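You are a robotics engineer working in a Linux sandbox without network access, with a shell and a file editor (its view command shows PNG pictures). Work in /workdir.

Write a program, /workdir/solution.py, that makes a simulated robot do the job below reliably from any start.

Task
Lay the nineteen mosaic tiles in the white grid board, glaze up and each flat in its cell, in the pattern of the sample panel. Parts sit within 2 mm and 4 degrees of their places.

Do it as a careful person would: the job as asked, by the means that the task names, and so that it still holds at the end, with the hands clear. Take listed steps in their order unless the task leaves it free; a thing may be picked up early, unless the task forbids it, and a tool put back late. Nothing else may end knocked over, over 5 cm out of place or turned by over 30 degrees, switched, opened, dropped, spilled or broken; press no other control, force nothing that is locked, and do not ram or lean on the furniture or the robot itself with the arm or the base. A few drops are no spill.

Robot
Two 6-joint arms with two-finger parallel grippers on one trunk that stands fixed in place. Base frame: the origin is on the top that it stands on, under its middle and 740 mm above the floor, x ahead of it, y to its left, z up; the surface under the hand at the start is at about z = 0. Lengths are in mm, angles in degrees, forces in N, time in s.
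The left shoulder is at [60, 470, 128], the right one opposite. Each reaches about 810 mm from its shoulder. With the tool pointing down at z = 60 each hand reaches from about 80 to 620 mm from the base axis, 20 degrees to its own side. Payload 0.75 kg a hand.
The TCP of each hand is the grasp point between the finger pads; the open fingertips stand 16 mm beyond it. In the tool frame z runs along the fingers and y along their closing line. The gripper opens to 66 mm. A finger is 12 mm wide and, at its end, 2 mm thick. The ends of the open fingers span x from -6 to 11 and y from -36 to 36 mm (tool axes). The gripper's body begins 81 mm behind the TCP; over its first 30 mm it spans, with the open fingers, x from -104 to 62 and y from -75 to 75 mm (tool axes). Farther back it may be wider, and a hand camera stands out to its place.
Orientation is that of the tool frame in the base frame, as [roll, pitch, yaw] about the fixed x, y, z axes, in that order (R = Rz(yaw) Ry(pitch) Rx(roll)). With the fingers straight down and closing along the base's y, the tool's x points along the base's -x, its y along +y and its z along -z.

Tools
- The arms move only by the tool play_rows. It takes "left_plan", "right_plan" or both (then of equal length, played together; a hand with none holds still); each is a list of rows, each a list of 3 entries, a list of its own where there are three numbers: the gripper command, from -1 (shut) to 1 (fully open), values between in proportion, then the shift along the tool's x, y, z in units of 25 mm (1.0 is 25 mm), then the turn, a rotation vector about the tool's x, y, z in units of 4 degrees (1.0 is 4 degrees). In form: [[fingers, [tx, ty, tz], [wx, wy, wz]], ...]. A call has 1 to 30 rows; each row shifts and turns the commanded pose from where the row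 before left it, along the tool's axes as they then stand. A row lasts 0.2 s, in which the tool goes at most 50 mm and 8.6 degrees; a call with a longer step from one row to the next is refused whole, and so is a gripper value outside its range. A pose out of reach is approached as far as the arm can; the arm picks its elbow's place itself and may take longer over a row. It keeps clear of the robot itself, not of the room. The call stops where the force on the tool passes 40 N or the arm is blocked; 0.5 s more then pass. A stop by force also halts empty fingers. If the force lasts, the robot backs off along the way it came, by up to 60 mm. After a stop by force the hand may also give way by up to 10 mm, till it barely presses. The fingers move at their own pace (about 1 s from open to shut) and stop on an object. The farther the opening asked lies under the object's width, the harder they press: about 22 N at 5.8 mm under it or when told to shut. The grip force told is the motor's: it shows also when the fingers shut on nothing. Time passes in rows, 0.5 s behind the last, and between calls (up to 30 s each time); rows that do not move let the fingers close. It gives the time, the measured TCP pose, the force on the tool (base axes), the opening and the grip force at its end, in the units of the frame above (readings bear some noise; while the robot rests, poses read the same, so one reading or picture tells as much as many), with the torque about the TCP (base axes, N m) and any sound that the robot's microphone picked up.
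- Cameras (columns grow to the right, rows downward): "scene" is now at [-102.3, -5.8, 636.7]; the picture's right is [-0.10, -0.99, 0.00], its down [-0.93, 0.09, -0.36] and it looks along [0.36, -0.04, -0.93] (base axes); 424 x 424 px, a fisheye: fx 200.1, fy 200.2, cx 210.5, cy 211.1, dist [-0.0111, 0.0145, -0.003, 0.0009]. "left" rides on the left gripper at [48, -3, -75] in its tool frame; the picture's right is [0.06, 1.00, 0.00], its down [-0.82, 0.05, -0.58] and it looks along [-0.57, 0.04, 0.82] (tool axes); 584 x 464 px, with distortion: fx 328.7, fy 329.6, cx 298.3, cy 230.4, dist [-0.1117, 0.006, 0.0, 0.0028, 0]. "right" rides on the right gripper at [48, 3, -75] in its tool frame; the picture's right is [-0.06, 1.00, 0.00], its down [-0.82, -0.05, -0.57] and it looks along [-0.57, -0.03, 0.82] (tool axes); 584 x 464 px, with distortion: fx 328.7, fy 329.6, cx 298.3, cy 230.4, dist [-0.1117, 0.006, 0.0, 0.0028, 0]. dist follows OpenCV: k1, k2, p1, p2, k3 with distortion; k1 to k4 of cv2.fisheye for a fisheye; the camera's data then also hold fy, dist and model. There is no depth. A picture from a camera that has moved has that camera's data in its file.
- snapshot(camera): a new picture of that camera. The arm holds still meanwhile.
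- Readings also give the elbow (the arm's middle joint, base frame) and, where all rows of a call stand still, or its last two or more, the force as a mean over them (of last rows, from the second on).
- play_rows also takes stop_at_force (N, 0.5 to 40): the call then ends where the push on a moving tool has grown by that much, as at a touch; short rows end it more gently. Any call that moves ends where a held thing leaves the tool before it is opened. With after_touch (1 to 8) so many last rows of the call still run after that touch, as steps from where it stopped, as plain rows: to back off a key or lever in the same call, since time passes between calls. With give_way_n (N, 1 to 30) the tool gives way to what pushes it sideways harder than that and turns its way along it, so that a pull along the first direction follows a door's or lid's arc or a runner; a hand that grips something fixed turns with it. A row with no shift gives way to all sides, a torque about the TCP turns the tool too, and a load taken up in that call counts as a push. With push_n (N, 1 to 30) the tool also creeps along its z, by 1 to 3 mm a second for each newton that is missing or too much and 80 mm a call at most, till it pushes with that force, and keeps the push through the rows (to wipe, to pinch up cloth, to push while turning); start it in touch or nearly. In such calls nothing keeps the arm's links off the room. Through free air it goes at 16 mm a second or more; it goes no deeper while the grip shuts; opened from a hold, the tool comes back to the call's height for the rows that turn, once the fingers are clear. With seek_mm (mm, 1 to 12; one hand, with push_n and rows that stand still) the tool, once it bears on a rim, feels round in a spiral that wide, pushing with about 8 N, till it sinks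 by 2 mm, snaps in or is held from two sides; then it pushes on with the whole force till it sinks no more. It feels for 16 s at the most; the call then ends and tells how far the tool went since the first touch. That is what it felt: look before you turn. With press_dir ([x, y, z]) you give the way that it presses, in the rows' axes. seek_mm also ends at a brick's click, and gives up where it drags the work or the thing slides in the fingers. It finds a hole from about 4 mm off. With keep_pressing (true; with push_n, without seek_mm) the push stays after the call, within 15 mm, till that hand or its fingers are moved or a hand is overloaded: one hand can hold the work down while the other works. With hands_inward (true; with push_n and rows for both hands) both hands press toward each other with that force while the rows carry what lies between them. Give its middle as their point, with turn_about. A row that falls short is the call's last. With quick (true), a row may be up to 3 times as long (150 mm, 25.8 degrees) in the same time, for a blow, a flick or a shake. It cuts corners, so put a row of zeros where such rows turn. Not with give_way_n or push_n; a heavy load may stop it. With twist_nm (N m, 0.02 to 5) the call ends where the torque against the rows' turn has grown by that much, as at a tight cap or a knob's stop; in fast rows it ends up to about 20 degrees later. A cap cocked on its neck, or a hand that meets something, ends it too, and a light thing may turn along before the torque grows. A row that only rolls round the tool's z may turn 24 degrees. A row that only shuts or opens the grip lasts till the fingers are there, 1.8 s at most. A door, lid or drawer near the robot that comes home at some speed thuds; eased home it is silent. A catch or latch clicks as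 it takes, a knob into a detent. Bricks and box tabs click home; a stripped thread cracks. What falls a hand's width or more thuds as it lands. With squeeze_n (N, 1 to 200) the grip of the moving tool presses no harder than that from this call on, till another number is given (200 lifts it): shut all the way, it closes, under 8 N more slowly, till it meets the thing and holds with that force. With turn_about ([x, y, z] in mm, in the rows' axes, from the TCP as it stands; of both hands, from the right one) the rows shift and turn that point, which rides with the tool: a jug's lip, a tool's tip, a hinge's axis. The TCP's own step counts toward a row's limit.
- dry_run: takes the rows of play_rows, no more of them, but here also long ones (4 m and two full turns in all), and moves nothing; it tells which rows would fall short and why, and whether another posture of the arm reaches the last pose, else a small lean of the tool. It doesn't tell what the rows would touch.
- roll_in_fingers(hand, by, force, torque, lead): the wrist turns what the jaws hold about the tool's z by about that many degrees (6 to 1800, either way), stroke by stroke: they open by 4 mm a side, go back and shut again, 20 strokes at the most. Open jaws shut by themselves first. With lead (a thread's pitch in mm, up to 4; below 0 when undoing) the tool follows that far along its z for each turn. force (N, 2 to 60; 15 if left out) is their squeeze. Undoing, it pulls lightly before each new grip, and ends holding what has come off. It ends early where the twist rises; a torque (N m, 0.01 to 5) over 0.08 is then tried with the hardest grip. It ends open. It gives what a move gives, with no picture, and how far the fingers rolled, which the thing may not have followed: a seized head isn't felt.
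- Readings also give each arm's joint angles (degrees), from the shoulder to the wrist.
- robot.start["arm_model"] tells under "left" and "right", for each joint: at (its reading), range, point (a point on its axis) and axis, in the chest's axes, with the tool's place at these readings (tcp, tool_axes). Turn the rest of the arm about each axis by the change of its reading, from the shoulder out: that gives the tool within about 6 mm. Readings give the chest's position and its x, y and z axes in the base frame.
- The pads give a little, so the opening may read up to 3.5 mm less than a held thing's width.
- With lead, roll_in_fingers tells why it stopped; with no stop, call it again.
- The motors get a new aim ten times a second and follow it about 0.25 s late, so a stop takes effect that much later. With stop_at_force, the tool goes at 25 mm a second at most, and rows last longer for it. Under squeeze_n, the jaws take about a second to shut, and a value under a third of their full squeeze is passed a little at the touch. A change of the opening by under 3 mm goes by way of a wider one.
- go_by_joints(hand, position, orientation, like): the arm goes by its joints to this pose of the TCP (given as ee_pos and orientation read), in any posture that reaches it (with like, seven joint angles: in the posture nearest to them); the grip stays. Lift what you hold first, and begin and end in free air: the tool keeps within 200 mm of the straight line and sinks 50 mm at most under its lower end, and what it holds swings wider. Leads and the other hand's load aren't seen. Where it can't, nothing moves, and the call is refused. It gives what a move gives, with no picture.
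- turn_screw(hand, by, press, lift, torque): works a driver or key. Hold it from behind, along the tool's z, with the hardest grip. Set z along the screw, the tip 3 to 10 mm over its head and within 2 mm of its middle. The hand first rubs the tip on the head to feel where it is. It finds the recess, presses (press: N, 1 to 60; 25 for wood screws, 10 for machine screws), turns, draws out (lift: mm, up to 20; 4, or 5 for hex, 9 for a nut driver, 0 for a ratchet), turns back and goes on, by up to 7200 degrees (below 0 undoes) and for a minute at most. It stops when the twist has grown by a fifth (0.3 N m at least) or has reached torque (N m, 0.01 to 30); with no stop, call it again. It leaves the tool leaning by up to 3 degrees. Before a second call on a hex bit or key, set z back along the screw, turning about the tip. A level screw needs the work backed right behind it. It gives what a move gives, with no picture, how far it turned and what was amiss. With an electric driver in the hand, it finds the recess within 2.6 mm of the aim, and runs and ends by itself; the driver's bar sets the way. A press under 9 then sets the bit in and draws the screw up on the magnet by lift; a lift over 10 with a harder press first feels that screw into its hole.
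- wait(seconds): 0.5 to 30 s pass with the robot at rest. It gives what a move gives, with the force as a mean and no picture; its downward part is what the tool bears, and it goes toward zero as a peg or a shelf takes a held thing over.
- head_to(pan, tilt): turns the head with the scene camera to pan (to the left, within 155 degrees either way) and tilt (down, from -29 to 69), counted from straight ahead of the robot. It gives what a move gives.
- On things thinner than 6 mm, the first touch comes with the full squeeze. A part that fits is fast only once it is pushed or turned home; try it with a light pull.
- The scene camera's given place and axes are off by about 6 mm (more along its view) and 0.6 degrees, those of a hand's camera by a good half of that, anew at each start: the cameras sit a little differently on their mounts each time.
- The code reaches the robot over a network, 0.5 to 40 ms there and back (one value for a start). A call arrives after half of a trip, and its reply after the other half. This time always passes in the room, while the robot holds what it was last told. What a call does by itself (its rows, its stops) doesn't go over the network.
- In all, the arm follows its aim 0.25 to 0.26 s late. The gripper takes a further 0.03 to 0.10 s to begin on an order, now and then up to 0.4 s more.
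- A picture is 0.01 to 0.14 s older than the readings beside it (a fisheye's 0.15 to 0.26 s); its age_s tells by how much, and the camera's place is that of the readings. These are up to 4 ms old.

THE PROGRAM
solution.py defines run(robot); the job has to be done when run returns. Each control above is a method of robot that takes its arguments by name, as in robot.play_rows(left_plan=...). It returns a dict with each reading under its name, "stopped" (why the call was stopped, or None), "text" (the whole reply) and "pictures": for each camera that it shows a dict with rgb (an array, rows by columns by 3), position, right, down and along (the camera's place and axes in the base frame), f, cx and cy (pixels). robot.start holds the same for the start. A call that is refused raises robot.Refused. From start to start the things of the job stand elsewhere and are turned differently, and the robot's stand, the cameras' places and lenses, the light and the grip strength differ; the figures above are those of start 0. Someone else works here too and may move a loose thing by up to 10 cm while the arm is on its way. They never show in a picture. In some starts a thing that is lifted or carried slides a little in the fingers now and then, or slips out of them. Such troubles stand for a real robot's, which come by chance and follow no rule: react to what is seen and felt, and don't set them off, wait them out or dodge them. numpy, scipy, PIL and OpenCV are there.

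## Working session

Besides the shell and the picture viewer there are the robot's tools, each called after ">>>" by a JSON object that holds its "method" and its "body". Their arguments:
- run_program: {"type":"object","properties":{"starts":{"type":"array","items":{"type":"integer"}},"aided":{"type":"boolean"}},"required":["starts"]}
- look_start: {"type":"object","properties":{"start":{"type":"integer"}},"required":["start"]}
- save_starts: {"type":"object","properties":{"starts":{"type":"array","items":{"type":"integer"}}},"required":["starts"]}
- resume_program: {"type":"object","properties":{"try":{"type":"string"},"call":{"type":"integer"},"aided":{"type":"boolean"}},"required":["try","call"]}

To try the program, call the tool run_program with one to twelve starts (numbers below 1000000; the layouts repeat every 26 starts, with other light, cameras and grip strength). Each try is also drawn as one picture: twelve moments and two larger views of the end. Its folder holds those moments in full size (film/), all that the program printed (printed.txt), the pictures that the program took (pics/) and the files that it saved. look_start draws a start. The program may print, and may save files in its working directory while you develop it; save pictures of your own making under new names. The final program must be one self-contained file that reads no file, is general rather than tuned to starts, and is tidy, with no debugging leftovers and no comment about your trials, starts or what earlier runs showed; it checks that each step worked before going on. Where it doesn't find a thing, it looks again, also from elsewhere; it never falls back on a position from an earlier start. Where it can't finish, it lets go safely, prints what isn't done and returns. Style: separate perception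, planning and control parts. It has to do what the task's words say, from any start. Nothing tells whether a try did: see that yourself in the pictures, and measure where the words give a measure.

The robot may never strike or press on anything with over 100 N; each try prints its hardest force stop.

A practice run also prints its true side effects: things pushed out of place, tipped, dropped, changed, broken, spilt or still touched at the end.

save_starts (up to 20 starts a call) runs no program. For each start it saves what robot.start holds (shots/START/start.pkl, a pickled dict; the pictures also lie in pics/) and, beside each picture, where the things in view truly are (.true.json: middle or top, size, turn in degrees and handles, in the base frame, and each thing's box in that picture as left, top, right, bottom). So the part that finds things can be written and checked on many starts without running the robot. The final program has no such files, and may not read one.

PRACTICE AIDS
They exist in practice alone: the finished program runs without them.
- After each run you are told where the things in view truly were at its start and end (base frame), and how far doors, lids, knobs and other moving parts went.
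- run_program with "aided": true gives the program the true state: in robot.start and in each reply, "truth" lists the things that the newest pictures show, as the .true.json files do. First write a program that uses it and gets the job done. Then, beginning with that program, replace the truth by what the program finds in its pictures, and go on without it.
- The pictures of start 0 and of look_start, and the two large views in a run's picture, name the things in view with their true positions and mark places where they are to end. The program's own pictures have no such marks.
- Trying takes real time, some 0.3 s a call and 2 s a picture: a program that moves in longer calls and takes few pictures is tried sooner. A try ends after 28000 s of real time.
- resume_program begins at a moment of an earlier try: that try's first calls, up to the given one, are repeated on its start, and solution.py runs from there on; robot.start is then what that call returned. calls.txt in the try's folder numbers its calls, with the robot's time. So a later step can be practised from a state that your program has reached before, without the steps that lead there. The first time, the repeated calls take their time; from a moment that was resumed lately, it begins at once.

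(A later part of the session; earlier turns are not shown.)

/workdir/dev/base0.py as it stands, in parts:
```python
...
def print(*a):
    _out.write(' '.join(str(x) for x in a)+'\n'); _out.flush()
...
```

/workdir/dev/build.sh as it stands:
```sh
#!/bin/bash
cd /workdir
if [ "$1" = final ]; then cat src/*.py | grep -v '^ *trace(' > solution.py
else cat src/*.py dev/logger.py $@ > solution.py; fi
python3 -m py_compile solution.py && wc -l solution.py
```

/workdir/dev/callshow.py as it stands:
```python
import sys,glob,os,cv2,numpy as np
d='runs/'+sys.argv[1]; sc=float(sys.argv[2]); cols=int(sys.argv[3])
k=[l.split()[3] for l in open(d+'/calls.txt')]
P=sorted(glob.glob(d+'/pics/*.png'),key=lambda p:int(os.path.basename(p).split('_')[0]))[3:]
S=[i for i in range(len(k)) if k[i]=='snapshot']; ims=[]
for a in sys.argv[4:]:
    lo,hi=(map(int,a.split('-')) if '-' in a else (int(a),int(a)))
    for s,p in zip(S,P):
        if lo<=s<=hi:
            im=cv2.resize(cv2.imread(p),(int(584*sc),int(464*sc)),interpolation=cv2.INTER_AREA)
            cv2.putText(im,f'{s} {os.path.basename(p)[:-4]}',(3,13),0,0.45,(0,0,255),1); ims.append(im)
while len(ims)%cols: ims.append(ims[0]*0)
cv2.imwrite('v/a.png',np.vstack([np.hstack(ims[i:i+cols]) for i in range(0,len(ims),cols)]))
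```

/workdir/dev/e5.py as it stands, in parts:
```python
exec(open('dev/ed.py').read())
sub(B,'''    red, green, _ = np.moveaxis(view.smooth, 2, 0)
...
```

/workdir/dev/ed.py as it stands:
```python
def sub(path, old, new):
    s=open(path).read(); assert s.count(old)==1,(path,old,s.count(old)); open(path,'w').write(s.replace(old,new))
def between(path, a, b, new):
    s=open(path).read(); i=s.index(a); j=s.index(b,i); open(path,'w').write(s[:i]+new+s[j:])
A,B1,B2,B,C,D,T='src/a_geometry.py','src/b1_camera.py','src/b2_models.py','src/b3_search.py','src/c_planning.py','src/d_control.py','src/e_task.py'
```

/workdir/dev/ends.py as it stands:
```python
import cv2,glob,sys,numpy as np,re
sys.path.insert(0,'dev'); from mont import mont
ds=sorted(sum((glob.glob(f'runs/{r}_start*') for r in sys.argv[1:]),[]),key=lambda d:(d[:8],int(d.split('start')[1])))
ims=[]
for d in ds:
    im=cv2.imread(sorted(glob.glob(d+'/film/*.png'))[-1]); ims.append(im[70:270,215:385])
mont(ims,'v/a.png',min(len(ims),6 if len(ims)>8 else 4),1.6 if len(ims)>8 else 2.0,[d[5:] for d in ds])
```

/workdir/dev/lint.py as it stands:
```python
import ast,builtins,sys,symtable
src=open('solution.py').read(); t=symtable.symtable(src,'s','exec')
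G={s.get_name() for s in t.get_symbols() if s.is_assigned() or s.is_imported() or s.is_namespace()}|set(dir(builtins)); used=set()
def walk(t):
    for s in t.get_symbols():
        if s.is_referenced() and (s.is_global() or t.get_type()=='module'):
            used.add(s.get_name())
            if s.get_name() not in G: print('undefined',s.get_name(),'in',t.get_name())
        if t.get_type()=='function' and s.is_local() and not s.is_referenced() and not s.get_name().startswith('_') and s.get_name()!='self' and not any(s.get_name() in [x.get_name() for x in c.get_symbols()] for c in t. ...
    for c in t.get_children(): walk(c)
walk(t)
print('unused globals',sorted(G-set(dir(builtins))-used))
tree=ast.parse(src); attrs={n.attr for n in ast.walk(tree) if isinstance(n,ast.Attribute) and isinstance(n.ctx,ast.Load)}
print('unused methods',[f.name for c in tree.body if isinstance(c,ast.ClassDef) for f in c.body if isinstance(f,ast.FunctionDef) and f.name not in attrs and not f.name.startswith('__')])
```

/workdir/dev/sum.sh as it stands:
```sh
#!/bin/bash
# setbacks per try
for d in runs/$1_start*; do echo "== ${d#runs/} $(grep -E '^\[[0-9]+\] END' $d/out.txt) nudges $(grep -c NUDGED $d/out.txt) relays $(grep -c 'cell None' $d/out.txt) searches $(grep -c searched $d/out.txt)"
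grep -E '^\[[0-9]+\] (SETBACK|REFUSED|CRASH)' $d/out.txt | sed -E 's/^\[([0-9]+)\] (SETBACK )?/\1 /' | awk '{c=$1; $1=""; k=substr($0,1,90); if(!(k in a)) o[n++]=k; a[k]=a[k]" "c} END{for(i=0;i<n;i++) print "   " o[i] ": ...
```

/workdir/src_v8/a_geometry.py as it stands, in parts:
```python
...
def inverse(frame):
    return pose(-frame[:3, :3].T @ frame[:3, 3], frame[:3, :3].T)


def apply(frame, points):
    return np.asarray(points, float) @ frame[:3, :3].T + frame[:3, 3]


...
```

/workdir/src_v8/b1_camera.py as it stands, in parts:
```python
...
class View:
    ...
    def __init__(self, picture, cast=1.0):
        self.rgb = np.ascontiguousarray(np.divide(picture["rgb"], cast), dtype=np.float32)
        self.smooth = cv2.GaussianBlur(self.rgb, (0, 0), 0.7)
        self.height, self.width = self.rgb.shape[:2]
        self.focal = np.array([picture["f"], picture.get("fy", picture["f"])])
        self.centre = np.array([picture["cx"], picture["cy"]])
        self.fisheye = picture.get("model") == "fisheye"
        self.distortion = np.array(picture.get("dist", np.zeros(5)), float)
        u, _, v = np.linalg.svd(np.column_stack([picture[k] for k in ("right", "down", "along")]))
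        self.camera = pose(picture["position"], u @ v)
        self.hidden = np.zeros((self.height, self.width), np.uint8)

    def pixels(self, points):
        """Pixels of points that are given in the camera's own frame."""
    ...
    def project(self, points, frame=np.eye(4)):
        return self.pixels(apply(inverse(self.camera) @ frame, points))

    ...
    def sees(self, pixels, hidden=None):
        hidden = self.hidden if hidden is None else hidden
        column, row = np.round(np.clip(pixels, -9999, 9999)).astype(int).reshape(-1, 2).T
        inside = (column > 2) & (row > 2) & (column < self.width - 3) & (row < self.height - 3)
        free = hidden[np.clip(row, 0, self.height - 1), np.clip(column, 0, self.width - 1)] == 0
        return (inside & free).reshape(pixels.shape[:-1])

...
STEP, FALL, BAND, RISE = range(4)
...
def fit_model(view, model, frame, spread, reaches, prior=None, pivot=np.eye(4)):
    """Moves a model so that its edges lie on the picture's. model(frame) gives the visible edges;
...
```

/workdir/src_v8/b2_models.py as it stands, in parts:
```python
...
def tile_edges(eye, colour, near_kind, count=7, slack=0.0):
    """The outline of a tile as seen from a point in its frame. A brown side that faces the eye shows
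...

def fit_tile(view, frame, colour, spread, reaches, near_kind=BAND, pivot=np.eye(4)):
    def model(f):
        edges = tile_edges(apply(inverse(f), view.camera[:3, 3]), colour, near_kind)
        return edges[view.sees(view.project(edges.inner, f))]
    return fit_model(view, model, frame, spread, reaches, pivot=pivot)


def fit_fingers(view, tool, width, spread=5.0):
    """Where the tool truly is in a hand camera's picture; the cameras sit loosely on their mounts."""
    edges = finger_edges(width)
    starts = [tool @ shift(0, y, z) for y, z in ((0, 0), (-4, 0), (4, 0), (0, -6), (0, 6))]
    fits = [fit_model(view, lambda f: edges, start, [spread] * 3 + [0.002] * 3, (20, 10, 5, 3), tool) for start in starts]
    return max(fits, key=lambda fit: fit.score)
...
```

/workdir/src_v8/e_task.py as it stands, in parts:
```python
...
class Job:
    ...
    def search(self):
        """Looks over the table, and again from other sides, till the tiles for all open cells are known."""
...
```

```bash
cd /workdir && cat > dev/expo.py <<'E'
import glob,re,cv2,numpy as np
seen={}
for p in glob.glob('runs/*_start*/pics/000_[lr]*.png')+glob.glob('shots/*/pics/000_[lr]*.png'):
    n=int(re.search(r'(?:start|shots/)(\d+)',p).group(1)); s=p.split('_')[-1][:-4]
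    if (n,s) not in seen:
        im=cv2.imread(p); seen[n,s]=((im.min(2)>247).mean(),np.percentile(im.mean(2),92))
print(len(seen))
o=sorted(seen.items(),key=lambda kv:(-round(kv[1][0],3),-kv[1][1]))
print('bright',[(k[0],k[0]%26,k[1][0],round(v[0],3),int(v[1])) for k,v in o[:12]])
o=sorted(seen.items(),key=lambda kv:kv[1][1])
print('dark',[(k[0],k[0]%26,k[1][0],int(v[1])) for k,v in o[:10]])
E
python3 dev/expo.py
```

```text
258
bright [(116, 12, 'r', np.float64(0.32), 255), (24, 24, 'l', np.float64(0.249), 255), (2, 2, 'r', np.float64(0.153), 254), (90, 12, 'r', np.float64(0.003), 226), (100, 22, 'r', np.float64(0.002), 235), (55, 3, 'r', np.float64(0.002), 233), (30, 4, 'r', np.float64(0.002), 221), (115, 11, 'l', np.float64(0.001), 231), (75, 23, 'l', np.float64(0.0), 237), (205, 23, 'r', np.float64(0.0), 237), (110, 6, 'r', np.float64(0.0), 227), (22, 22, 'r', np.float64(0.0), 225)]
dark [(65, 13, 'l', 145), (87, 9, 'l', 145), (53, 1, 'l', 146), (93, 15, 'l', 147), (77, 25, 'l', 148), (63, 11, 'l', 148), (1, 1, 'l', 151), (219, 11, 'l', 152), (67, 15, 'l', 152), (123, 19, 'l', 155)]
```

```bash
cd /workdir && python3 - <<'E'
exec(open('dev/ed.py').read())
sub(B1,'''        self.hidden = np.zeros((self.height, self.width), np.uint8)
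''','''        self.hidden = np.zeros((self.height, self.width), np.uint8)
        self.burnt_out = cv2.erode((np.min(picture["rgb"], 2) > 238).astype(np.uint8), np.ones((5, 5)))
''')
sub(B2,'''def fit_tile(view, frame, colour, spread, reaches, near_kind=BAND, pivot=np.eye(4)):
    def model(f):
        edges = tile_edges(apply(inverse(f), view.camera[:3, 3]), colour, near_kind)
        return edges[view.sees(view.project(edges.inner, f))]
    return fit_model(view, model, frame, spread, reaches, pivot=pivot)
''','''def fit_tile(view, frame, colour, spread, reaches, near_kind=BAND, pivot=np.eye(4)):
    """Fits a tile's outline. Outside the board, far edges get the benefit of the doubt where the picture is burnt out."""
    def model(f):
        edges = tile_edges(apply(inverse(f), view.camera[:3, 3]), colour, near_kind)
        return edges[view.sees(view.project(edges.inner, f))]

    fit = fit_model(view, model, frame, spread, reaches, pivot=pivot)
    if near_kind != FALL:
        burnt_out = ~view.sees(view.project(fit.edges.inner, fit.frame), view.burnt_out)
        fit.support = np.maximum(fit.support, 0.6 * (burnt_out & (fit.edges.kind == STEP)))
    return fit
''')
E
dev/build.sh; cat dev/logger.py | head -60
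```

```text
2208 solution.py


import pickle, time, traceback
_out=open('out.txt','w'); _t0=time.time()
np.set_printoptions(suppress=True,linewidth=220,precision=1)
LOG=dict(moves=[],looks=[],truth=[],texts=[]); _calls=[0]; _truth=[None]
def say(*a):
    _out.write(f'[{_calls[0]}] '+' '.join(str(x) for x in a)+'\n'); _out.flush()
def trace(tag,*a):
    if tag=='move':
        s,start,wanted,kind=a
        LOG['moves'].append(dict(call=_calls[0],side=s.side,tag=kind,start=start,wanted=wanted,q=s.q,aim=s.kin.joints(s.aim),heading=s.heading.copy(),trim=s.trim.copy()))
    elif tag=='look':
        s,v=a; j=_job[0]
        LOG['looks'].append(dict(call=_calls[0],side=s.side,camera=v.camera.copy(),tool=s.tool,reading=s.reading,width=s.width,opening=s.opening,cast=s.cast,balanced=True,truth=_truth[0],board=j.board,laid=dict(j.laid),notes=[],lens=dict(f=v.focal[0],fy=v.focal[1],cx=v.centre[0],cy=v.centre[1],dist=v.distortion),png=cv2.imencode('.png',np.clip(v.rgb+.5,0,255).astype(np.uint8))[1].tobytes()))
    elif tag=='drift':
        s,r=a; d=np.array(r[s.side+'_ee_pos'])-s.reading[:3,3]; w=r[s.side+'_gripper_width']-s.width
        if np.abs(d).max()>0.25 or abs(w)>1: say('  drift',d,round(w,1))
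    elif tag=='reply':
        t=a[0]['text']
        if a[0]['stopped'] or 'short' in t or 'sound' in t or 'heard' in t: say('TEXT',' | '.join(l for l in t.split('\n') if not l.startswith(('left_','right_','chest','head','t:')))[:400])
    elif tag=='tile':
        t=a[0]; best=''
        if _truth[0]:
            T=[x for x in _truth[0] if x['name']=='mosaic tile']
            if T:
                x=min(T,key=lambda x:np.linalg.norm(t.place-x['centre'])); best=f"err {(t.frame@shift(z=-5.25))[:3,3]-x['centre']} true tilt {x['tilt']}"
        say('  tile',t.colour,t.place,round(tilt_of(t.frame)/DEG),'d',round(t.distance),best)
    elif tag=='held':
        s,h=a; p=apply(inverse(h),FINGERTIP)
        LOG['looks'][-1]['held']=h
        say('  held tips',p,'pitch',round(np.arctan2(h[0,2],-h[2,2])/DEG,1),'roll',round(h[1,2]/DEG,1),'yaw',round(wrap(np.arctan2(h[1,1],h[1,0]),60*DEG)/DEG,1),'w',s.width)
    elif tag=='seating':
        cell,colour,off,j=a; tr=''
        LOG['looks'][-1]['seating']=(cell,colour,off,j.board.copy())
        if _truth[0]:
            T=[x for x in _truth[0] if x['name']=='mosaic tile']; p=(j.board@seat(cell))[:3,3]
            if T:
                x=min(T,key=lambda x:np.linalg.norm(p-x['centre'])); tr=f"true {x['centre']} tilt {x['tilt']}"
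        say('SEATING',cell,colour,None if off is None else f'{off[:3,3]} {rotation_vector(off)/DEG}',tr)
    elif tag=='end':
        say('END',len(a[0].laid),round(time.time()-_t0),'s real',round(time.process_time()),'s cpu')
    else:
        if LOG['looks']: LOG['looks'][-1]['notes'].append((tag,[x if isinstance(x,(int,float,str,np.ndarray,np.generic)) else str(x) for x in a]))
        say(('' if tag.isupper() else '  ')+tag,*a)
class _Robot:
    def __init__(s,r): s._r=r
    def __getattr__(s,k):
        f=getattr(s._r,k)
        if k in('start','Refused'): return f
        def g(**kw):
            r=f(**kw); _calls[0]+=1
            if k=='snapshot': _truth[0]=r.get('truth')
            return r
        return g
_job=[None]; _init=Job.__init__
def _ji(self,r): _job[0]=self; _init(self,r)
Job.__init__=_ji
_run=run
def run(robot):
```

>>> {"method": "run_program", "body": {"starts": [116,24,2]}}

```text
start 116: the program ran to its end; ended at 1025 s after 639 calls; force stops 0; side effects: none; picture: runs/032_start116/film.png
truly, at the start (base frame, mm): grid board middle [333.0, 99.0, 10.0], turned -95.0 degrees; mosaic tile middle [405.0, -411.0, 5.0], turned 88.0 degrees; mosaic tile middle [483.0, 475.0, 20.0], turned -169.0 degrees; mosaic tile middle [395.0, 332.0, 20.0], turned 162.0 degrees; mosaic tile middle [258.0, -304.0, 20.0], turned 93.0 degrees; mosaic tile middle [304.0, 600.0, 5.0], turned 121.0 degrees; mosaic tile middle [395.0, 502.0, 20.0], turned 47.0 degrees; mosaic tile middle [601.0, -182.0, 14.0], turned 167.0 degrees; mosaic tile middle [330.0, -391.0, 16.0], turned -176.0 degrees; mosaic tile middle [192.0, 317.0, 5.0], turned -1.0 degrees; mosaic tile middle [481.0, -152.0, 20.0], turned -39.0 degrees; mosaic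 tile middle [524.0, 564.0, 13.0], turned -26.0 degrees; mosaic tile middle [243.0, -388.0, 15.0], turned -101.0 degrees; mosaic tile middle [438.0, -337.0, 20.0], turned -99.0 degrees; mosaic tile middle [384.0, -161.0, 20.0], turned -55.0 degrees; mosaic tile middle [406.0, 592.0, 5.0], turned 40.0 degrees
truly, at the end (base frame, mm): grid board middle [333.0, 99.0, 10.0], turned -95.0 degrees; mosaic tile middle [423.0, 35.0, 21.0], turned 24.0 degrees; mosaic tile middle [294.0, 185.0, 21.0], turned -155.0 degrees; mosaic tile middle [343.0, 208.0, 21.0], turned -155.0 degrees; mosaic tile middle [429.0, 90.0, 21.0], turned -155.0 degrees; mosaic tile middle [338.0, 154.0, 21.0], turned 144.0 degrees; mosaic tile middle [383.0, 122.0, 21.0], turned -35.0 degrees; mosaic tile middle [374.0, 12.0, 21.0], turned -155.0 degrees; mosaic tile middle [233.0, 52.0, 21.0], turned -155.0 degrees; mosaic tile middle [282.0, 76.0, 21.0], turned 25.0 degrees; mosaic tile middle [334.0, 99.0, 21.0], turned 85.0 degrees; mosaic tile middle [378.0, 67.0, 21.0], turned 24.0 degrees; mosaic tile middle [323.0, -11.0, 21.0], turned -154.0 degrees; mosaic tile middle [278.0, 21.0, 21.0], turned 24.0 degrees; mosaic tile middle [328.0, 44.0, 21.0], turned -155.0 degrees; mosaic tile middle [288.0, 131.0, 21.0], turned -35.0 degrees
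All 19 tiles lie flat in their cells.

start 24: the program ran to its end; ended at 1118 s after 672 calls; force stops 0; side effects: none; picture: runs/032_start24/film.png
truly, at the start (base frame, mm): grid board middle [345.0, 100.0, 10.0], turned -90.0 degrees; mosaic tile middle [249.0, -310.0, 14.0], turned 42.0 degrees; mosaic tile middle [219.0, 507.0, 14.0], turned -120.0 degrees; mosaic tile middle [448.0, -169.0, 20.0], turned 68.0 degrees; mosaic tile middle [285.0, 427.0, 20.0], turned -177.0 degrees; mosaic tile middle [563.0, -128.0, 20.0], turned 41.0 degrees; mosaic tile middle [574.0, -323.0, 20.0], turned 105.0 degrees; mosaic tile middle [188.0, 375.0, 5.0], turned 144.0 degrees; mosaic tile middle [313.0, -220.0, 20.0], turned -105.0 degrees; mosaic tile middle [409.0, 322.0, 20.0], turned 150.0 degrees; mosaic tile middle [193.0, -130.0, 5.0], turned -89.0 degrees; mosaic tile middle [470.0, -322.0, 20.0], turned -122.0 degrees; mosaic tile middle [552.0, -226.0, 20.0], turned 60.0 degrees; mosaic tile middle [325.0, 587.0, 5.0], turned -147.0 degrees; mosaic tile middle [317.0, -121.0, 20.0], turned 156.0 degrees; mosaic tile middle [577.0, 395.0, 5.0], turned 3.0 degrees
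truly, at the end (base frame, mm): grid board middle [345.0, 100.0, 10.0], turned -90.0 degrees; mosaic tile middle [441.0, 44.0, 21.0], turned -90.0 degrees; mosaic tile middle [393.0, 182.0, 21.0], turned 149.0 degrees; mosaic tile middle [346.0, 210.0, 21.0], turned 91.0 degrees; mosaic tile middle [250.0, 100.0, 21.0], turned -151.0 degrees; mosaic tile middle [393.0, 127.0, 21.0], turned 29.0 degrees; mosaic tile middle [297.0, 128.0, 21.0], turned -90.0 degrees; mosaic tile middle [393.0, 17.0, 21.0], turned 30.0 degrees; mosaic tile middle [249.0, 45.0, 21.0], turned -30.0 degrees; mosaic tile middle [393.0, 72.0, 21.0], turned 30.0 degrees; mosaic tile middle [345.0, 100.0, 21.0], turned -150.0 degrees; mosaic tile middle [297.0, 73.0, 21.0], turned -30.0 degrees; mosaic tile middle [442.0, 154.0, 21.0], turned 90.0 degrees; mosaic tile middle [297.0, 17.0, 21.0], turned 29.0 degrees; mosaic tile middle [345.0, 45.0, 21.0], turned 90.0 degrees; mosaic tile middle [346.0, 155.0, 21.0], turned -150.0 degrees
All 19 tiles lie flat in their cells.

start 2: the program ran to its end; ended at 1160 s after 720 calls; force stops 0; side effects: none; picture: runs/032_start2/film.png
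truly, at the start (base frame, mm): grid board middle [319.0, 104.0, 10.0], turned -2.0 degrees; mosaic tile middle [216.0, -299.0, 15.0], turned -122.0 degrees; mosaic tile middle [521.0, 312.0, 14.0], turned -60.0 degrees; mosaic tile middle [394.0, -135.0, 20.0], turned -54.0 degrees; mosaic tile middle [283.0, 331.0, 20.0], turned -93.0 degrees; mosaic tile middle [365.0, -233.0, 20.0], turned -147.0 degrees; mosaic tile middle [359.0, -381.0, 5.0], turned 50.0 degrees; mosaic tile middle [283.0, 418.0, 20.0], turned -96.0 degrees; mosaic tile middle [199.0, -134.0, 5.0], turned 112.0 degrees; mosaic tile middle [194.0, 521.0, 5.0], turned 164.0 degrees; mosaic tile middle [549.0, -119.0, 20.0], turned 165.0 degrees; mosaic tile middle [283.0, -115.0, 20.0], turned 84.0 degrees; mosaic tile middle [564.0, -239.0, 20.0], turned -165.0 degrees; mosaic tile middle [272.0, -399.0, 5.0], turned 1.0 degrees; mosaic tile middle [382.0, 320.0, 20.0], turned 71.0 degrees; mosaic tile middle [639.0, -139.0, 5.0], turned -39.0 degrees
truly, at the end (base frame, mm): grid board middle [319.0, 104.0, 10.0], turned -2.0 degrees; mosaic tile middle [429.0, 100.0, 21.0], turned 58.0 degrees; mosaic tile middle [322.0, 200.0, 21.0], turned -2.0 degrees; mosaic tile middle [378.0, 198.0, 21.0], turned 178.0 degrees; mosaic tile middle [316.0, 9.0, 21.0], turned -122.0 degrees; mosaic tile middle [348.0, 150.0, 21.0], turned 118.0 degrees; mosaic tile middle [374.0, 102.0, 21.0], turned -121.0 degrees; mosaic tile middle [235.0, 59.0, 21.0], turned 118.0 degrees; mosaic tile middle [208.0, 107.0, 21.0], turned 58.0 degrees; mosaic tile middle [264.0, 106.0, 21.0], turned 178.0 degrees; mosaic tile middle [319.0, 104.0, 21.0], turned 118.0 degrees; mosaic tile middle [345.0, 55.0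, 21.0], turned 178.0 degrees; mosaic tile middle [261.0, 10.0, 21.0], turned 178.0 degrees; mosaic tile middle [403.0, 150.0, 21.0], turned 118.0 degrees; mosaic tile middle [290.0, 56.0, 21.0], turned -122.0 degrees; mosaic tile middle [292.0, 153.0, 21.0], turned 58.0 degrees
All 19 tiles lie flat in their cells.
```

```bash
cd /workdir && dev/sum.sh 032 | cut -c1-160; grep -h "searched\|NUDGED\|ADOPTED\|IN CELL" runs/032_start*/out.txt | cut -c1-120; rm -f v/a.png; python3 dev/ends.py 032
```

```text
== 032_start116 [639] END 19 626 s real 118 s cpu nudges 0 relays 1 searches 1
== 032_start2 [720] END 19 705 s real 132 s cpu nudges 0 relays 0 searches 1
    lay: the left arm was stopped: stopped in row 11 (left hand): the held thing left the too: 226
    the left arm was stopped: stopped in row 11 (left hand): the held thing left the tool; th: 226
    lay: the right arm was stopped: stopped in row 11 (right hand): the held thing left the t: 434
    the right arm was stopped: stopped in row 11 (right hand): the held thing left the tool; : 434
    lay: the right arm was stopped: stopped in row 7 (right hand): the held thing left the to: 467
    the right arm was stopped: stopped in row 7 (right hand): the held thing left the tool; t: 467
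    lay: the cell or the tile has moved too far for the planned way: 509
    the fingers don't get down beside a tile: 532
== 032_start24 [672] END 19 675 s real 126 s cpu nudges 0 relays 0 searches 1
    a tile can't be made out from close by: 129
    the left arm was stopped: out of reach: 152
    a tile is no longer where it was: 355
[79]   searched 19 {}
[89]   searched 19 {}
[77]   searched 19 {}
```

View /workdir/v/a.png

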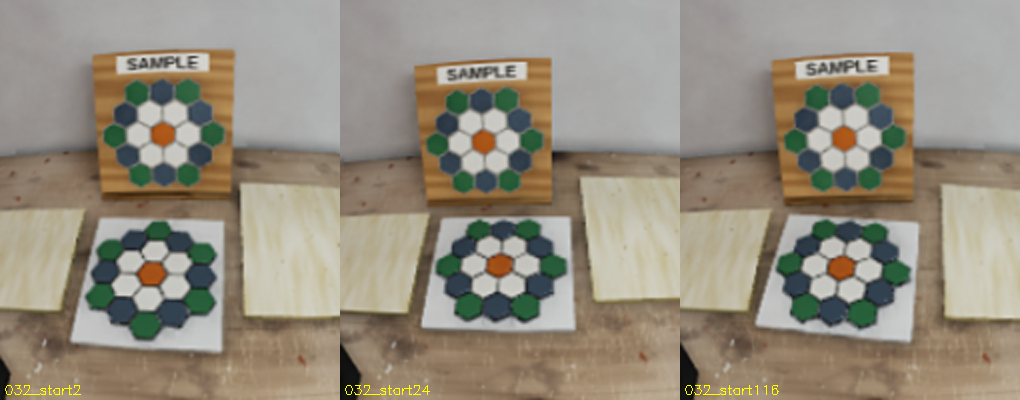

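```bash
cd /workdir && awk -F'[][]' '$2>=124 && $2<=134 || $2>=148 && $2<=156 || $2>=352 && $2<=360' runs/032_start24/out.txt | grep -v "  board\|  held" | cut -c1-150 | head -34; echo; awk -F'[][]' '$2>=503 && $2<=512 || $2>=520 && $2<=533' runs/032_start2/out.txt | grep -v "  held" | cut -c1-150 | head -20; rm -f v/a.png; python3 dev/callshow.py 032_start24 0.4 6 125-131 354-357; cp v/a.png v/b.png; python3 dev/callshow.py 032_start2 0.4 6 505-511 520-531; python3 -c "
import cv2,numpy as np
cv2.imwrite('v/a.png',np.vstack([cv2.imread('v/b.png'),cv2.imread('v/a.png')]))"
```

```text
[124]   standing [167.1 519.2  33.2] 0.08 0.02
[124]   tile blue [219.6 506.3  14.3] 0 d 161 
[124]   aim 40.1 7.3 194 70 2
[124] MOVE 2 left blue [ 316.5 -120.9   18.8] tilt 0 grip -20 0.0 0 cell 17 cost 3.5
[127]   tile blue [ 315.5 -120.6   23.5] 1 d 159 
[127]   aim 1.4 1.4 0 0 1
[129] SETBACK a tile can't be made out from close by
[130] MOVE 2 left blue [219.6 506.3  14.3] tilt 0 grip 0 -6 -9 cell 17 cost 4.3
[133]   tile blue [218.3 507.2  17.2] 12 d 162 
[133]   aim inf inf 0 0 2
[133] MOVE 2 left blue [218.3 507.2  17.2] tilt 12 grip 20 0.0 0 cell 17 cost 1.1
[149]   tile blue [218.5 507.1  14.6] 13 d 165 
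[149]   aim 8.9 inf 0 0 1
[150] TEXT left hand out of reach, approached as far as the arm can: row 5 (row 5: the arm would meet the robot's body; short by 9.0 mm and 2.0 degree
[152] SETBACK the left arm was stopped: out of reach
[153] MOVE 2 left blue [218.5 507.1  14.6] tilt 13 grip 20 0.0 0 cell 17 cost 3.0
[155]   standing [169.2 518.9  34.1] 0.1 0.0
[155]   tile blue [217.2 506.7  17.5] 19 d 159 
[155]   aim 1.9 1.9 0 0 2
[353]   merit 0.96 0.96
[353] SEATING 9 orange [0.2 0.6 0. ] [ 0.  -0.   0.1] 
[353] MOVE 10 left blue [ 315.5 -120.6   23.5] tilt 1 grip 30 0.0 0 cell 12 cost 7.0
[355]   tile blue [ 369.8 -153.3   24.9] 1 d 174 
[355] SETBACK a tile is no longer where it was
[355] MOVE 10 right blue [ 369.8 -153.3   24.9] tilt 1 grip -30 0.0 0 cell 12 cost 7.6
[360]   tile blue [ 371.9 -150.2   22.7] 0 d 169 
[360]   aim 1.4 1.4 0 0 2

[503]   opening 0 49.9
[509]   board fit 0.83 128 rival -0.26 offset 1.6
[509]   board [317.1 105.3  15.4] 179.32 0.53
[509]   lay 0 [ -0.5   2.1  23.2 -12.7  -2.2   0.2]
[509] SETBACK lay: the cell or the tile has moved too far for the planned way
[521]   board fit 0.83 300 rival -0.27 offset 0.6
[521]   board [316.7 105.3  15.5] 179.45 0.99
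[523]   board fit 0.84 281 rival -0.28 offset 0.4
[523]   board [316.9 105.2  15.6] 179.38 0.58
[523]   merit 0.93 0.93
[523] SEATING 5 white [ 0.2  0.  -0. ] [-0.  0.  0.] 
[523] MOVE 15 right blue [334.7 -47.8  17.7] tilt 23 grip 20 0.0 0 cell 1 cost 2.5
[527]   board fit 0.84 319 rival -0.33 offset 0.8
[527]   tile blue [334.  -47.5  19.4] 17 d 162 
[527]   aim 1.9 0.1 0 0 3
[527] MOVE 15 right blue [334.  -47.5  19.4] tilt 17 grip 20 0.0 0 cell 1 cost 2.4
[529]   board fit 0.81 267 rival -0.35 offset 0.5
[529]   tile blue [333.7 -47.3  18.7] 16 d 164 
[529]   aim 0.8 0.1 0 0 4
[531]   near [ 0.3  2.7 -1.6] 23.7 [333.3 -48.9  19.8]
```

View /workdir/v/a.png

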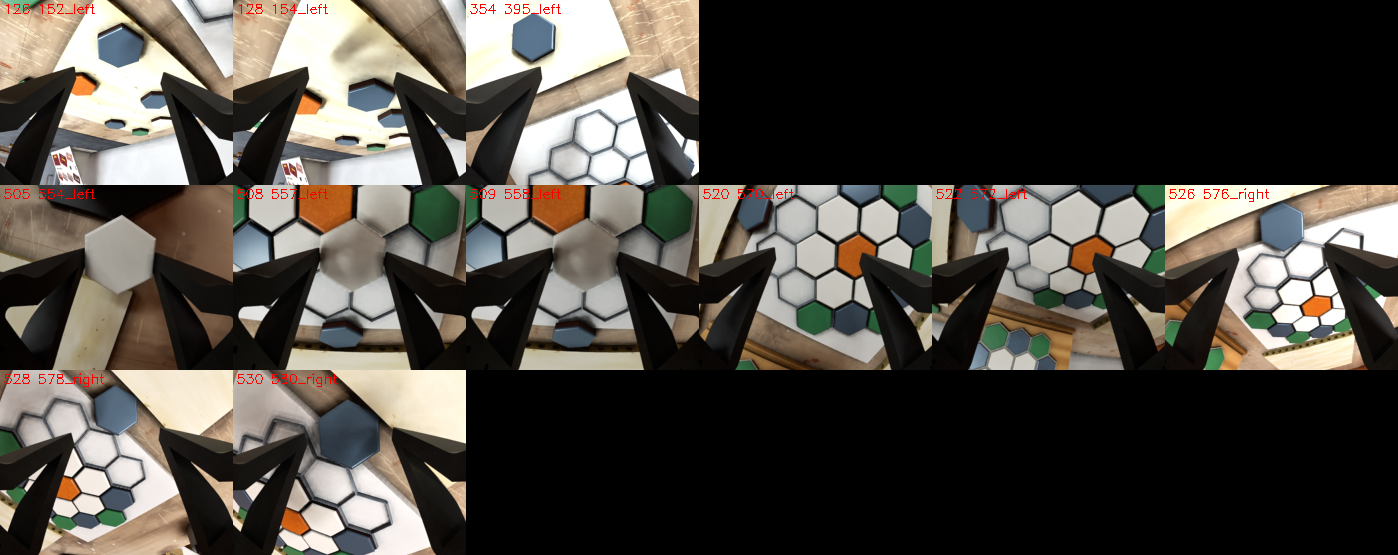

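```bash
cd /workdir && cp -r src src_v9 && dev/build.sh final && cp solution.py final_v3.py && diff final_v2.py final_v3.py; python3 dev/lint.py | grep -v "^unused [^gm]"; grep -c "trace\|truth" solution.py; md5sum solution.py
```

```text
2109 solution.py
187a188
>         self.burnt_out = cv2.erode((np.min(picture["rgb"], 2) > 238).astype(np.uint8), np.ones((5, 5)))
507a509
>     """Fits a tile's outline. Outside the board, far edges get the benefit of the doubt where the picture is burnt out."""
511c513,518
<     return fit_model(view, model, frame, spread, reaches, pivot=pivot)
---
> 
>     fit = fit_model(view, model, frame, spread, reaches, pivot=pivot)
>     if near_kind != FALL:
>         burnt_out = ~view.sees(view.project(fit.edges.inner, fit.frame), view.burnt_out)
>         fit.support = np.maximum(fit.support, 0.6 * (burnt_out & (fit.edges.kind == STEP)))
>     return fit
unused globals ['cell', 'flat', 'run']
unused methods []
1
c7144e17d4943a26d18625d8ec835999  solution.py
```

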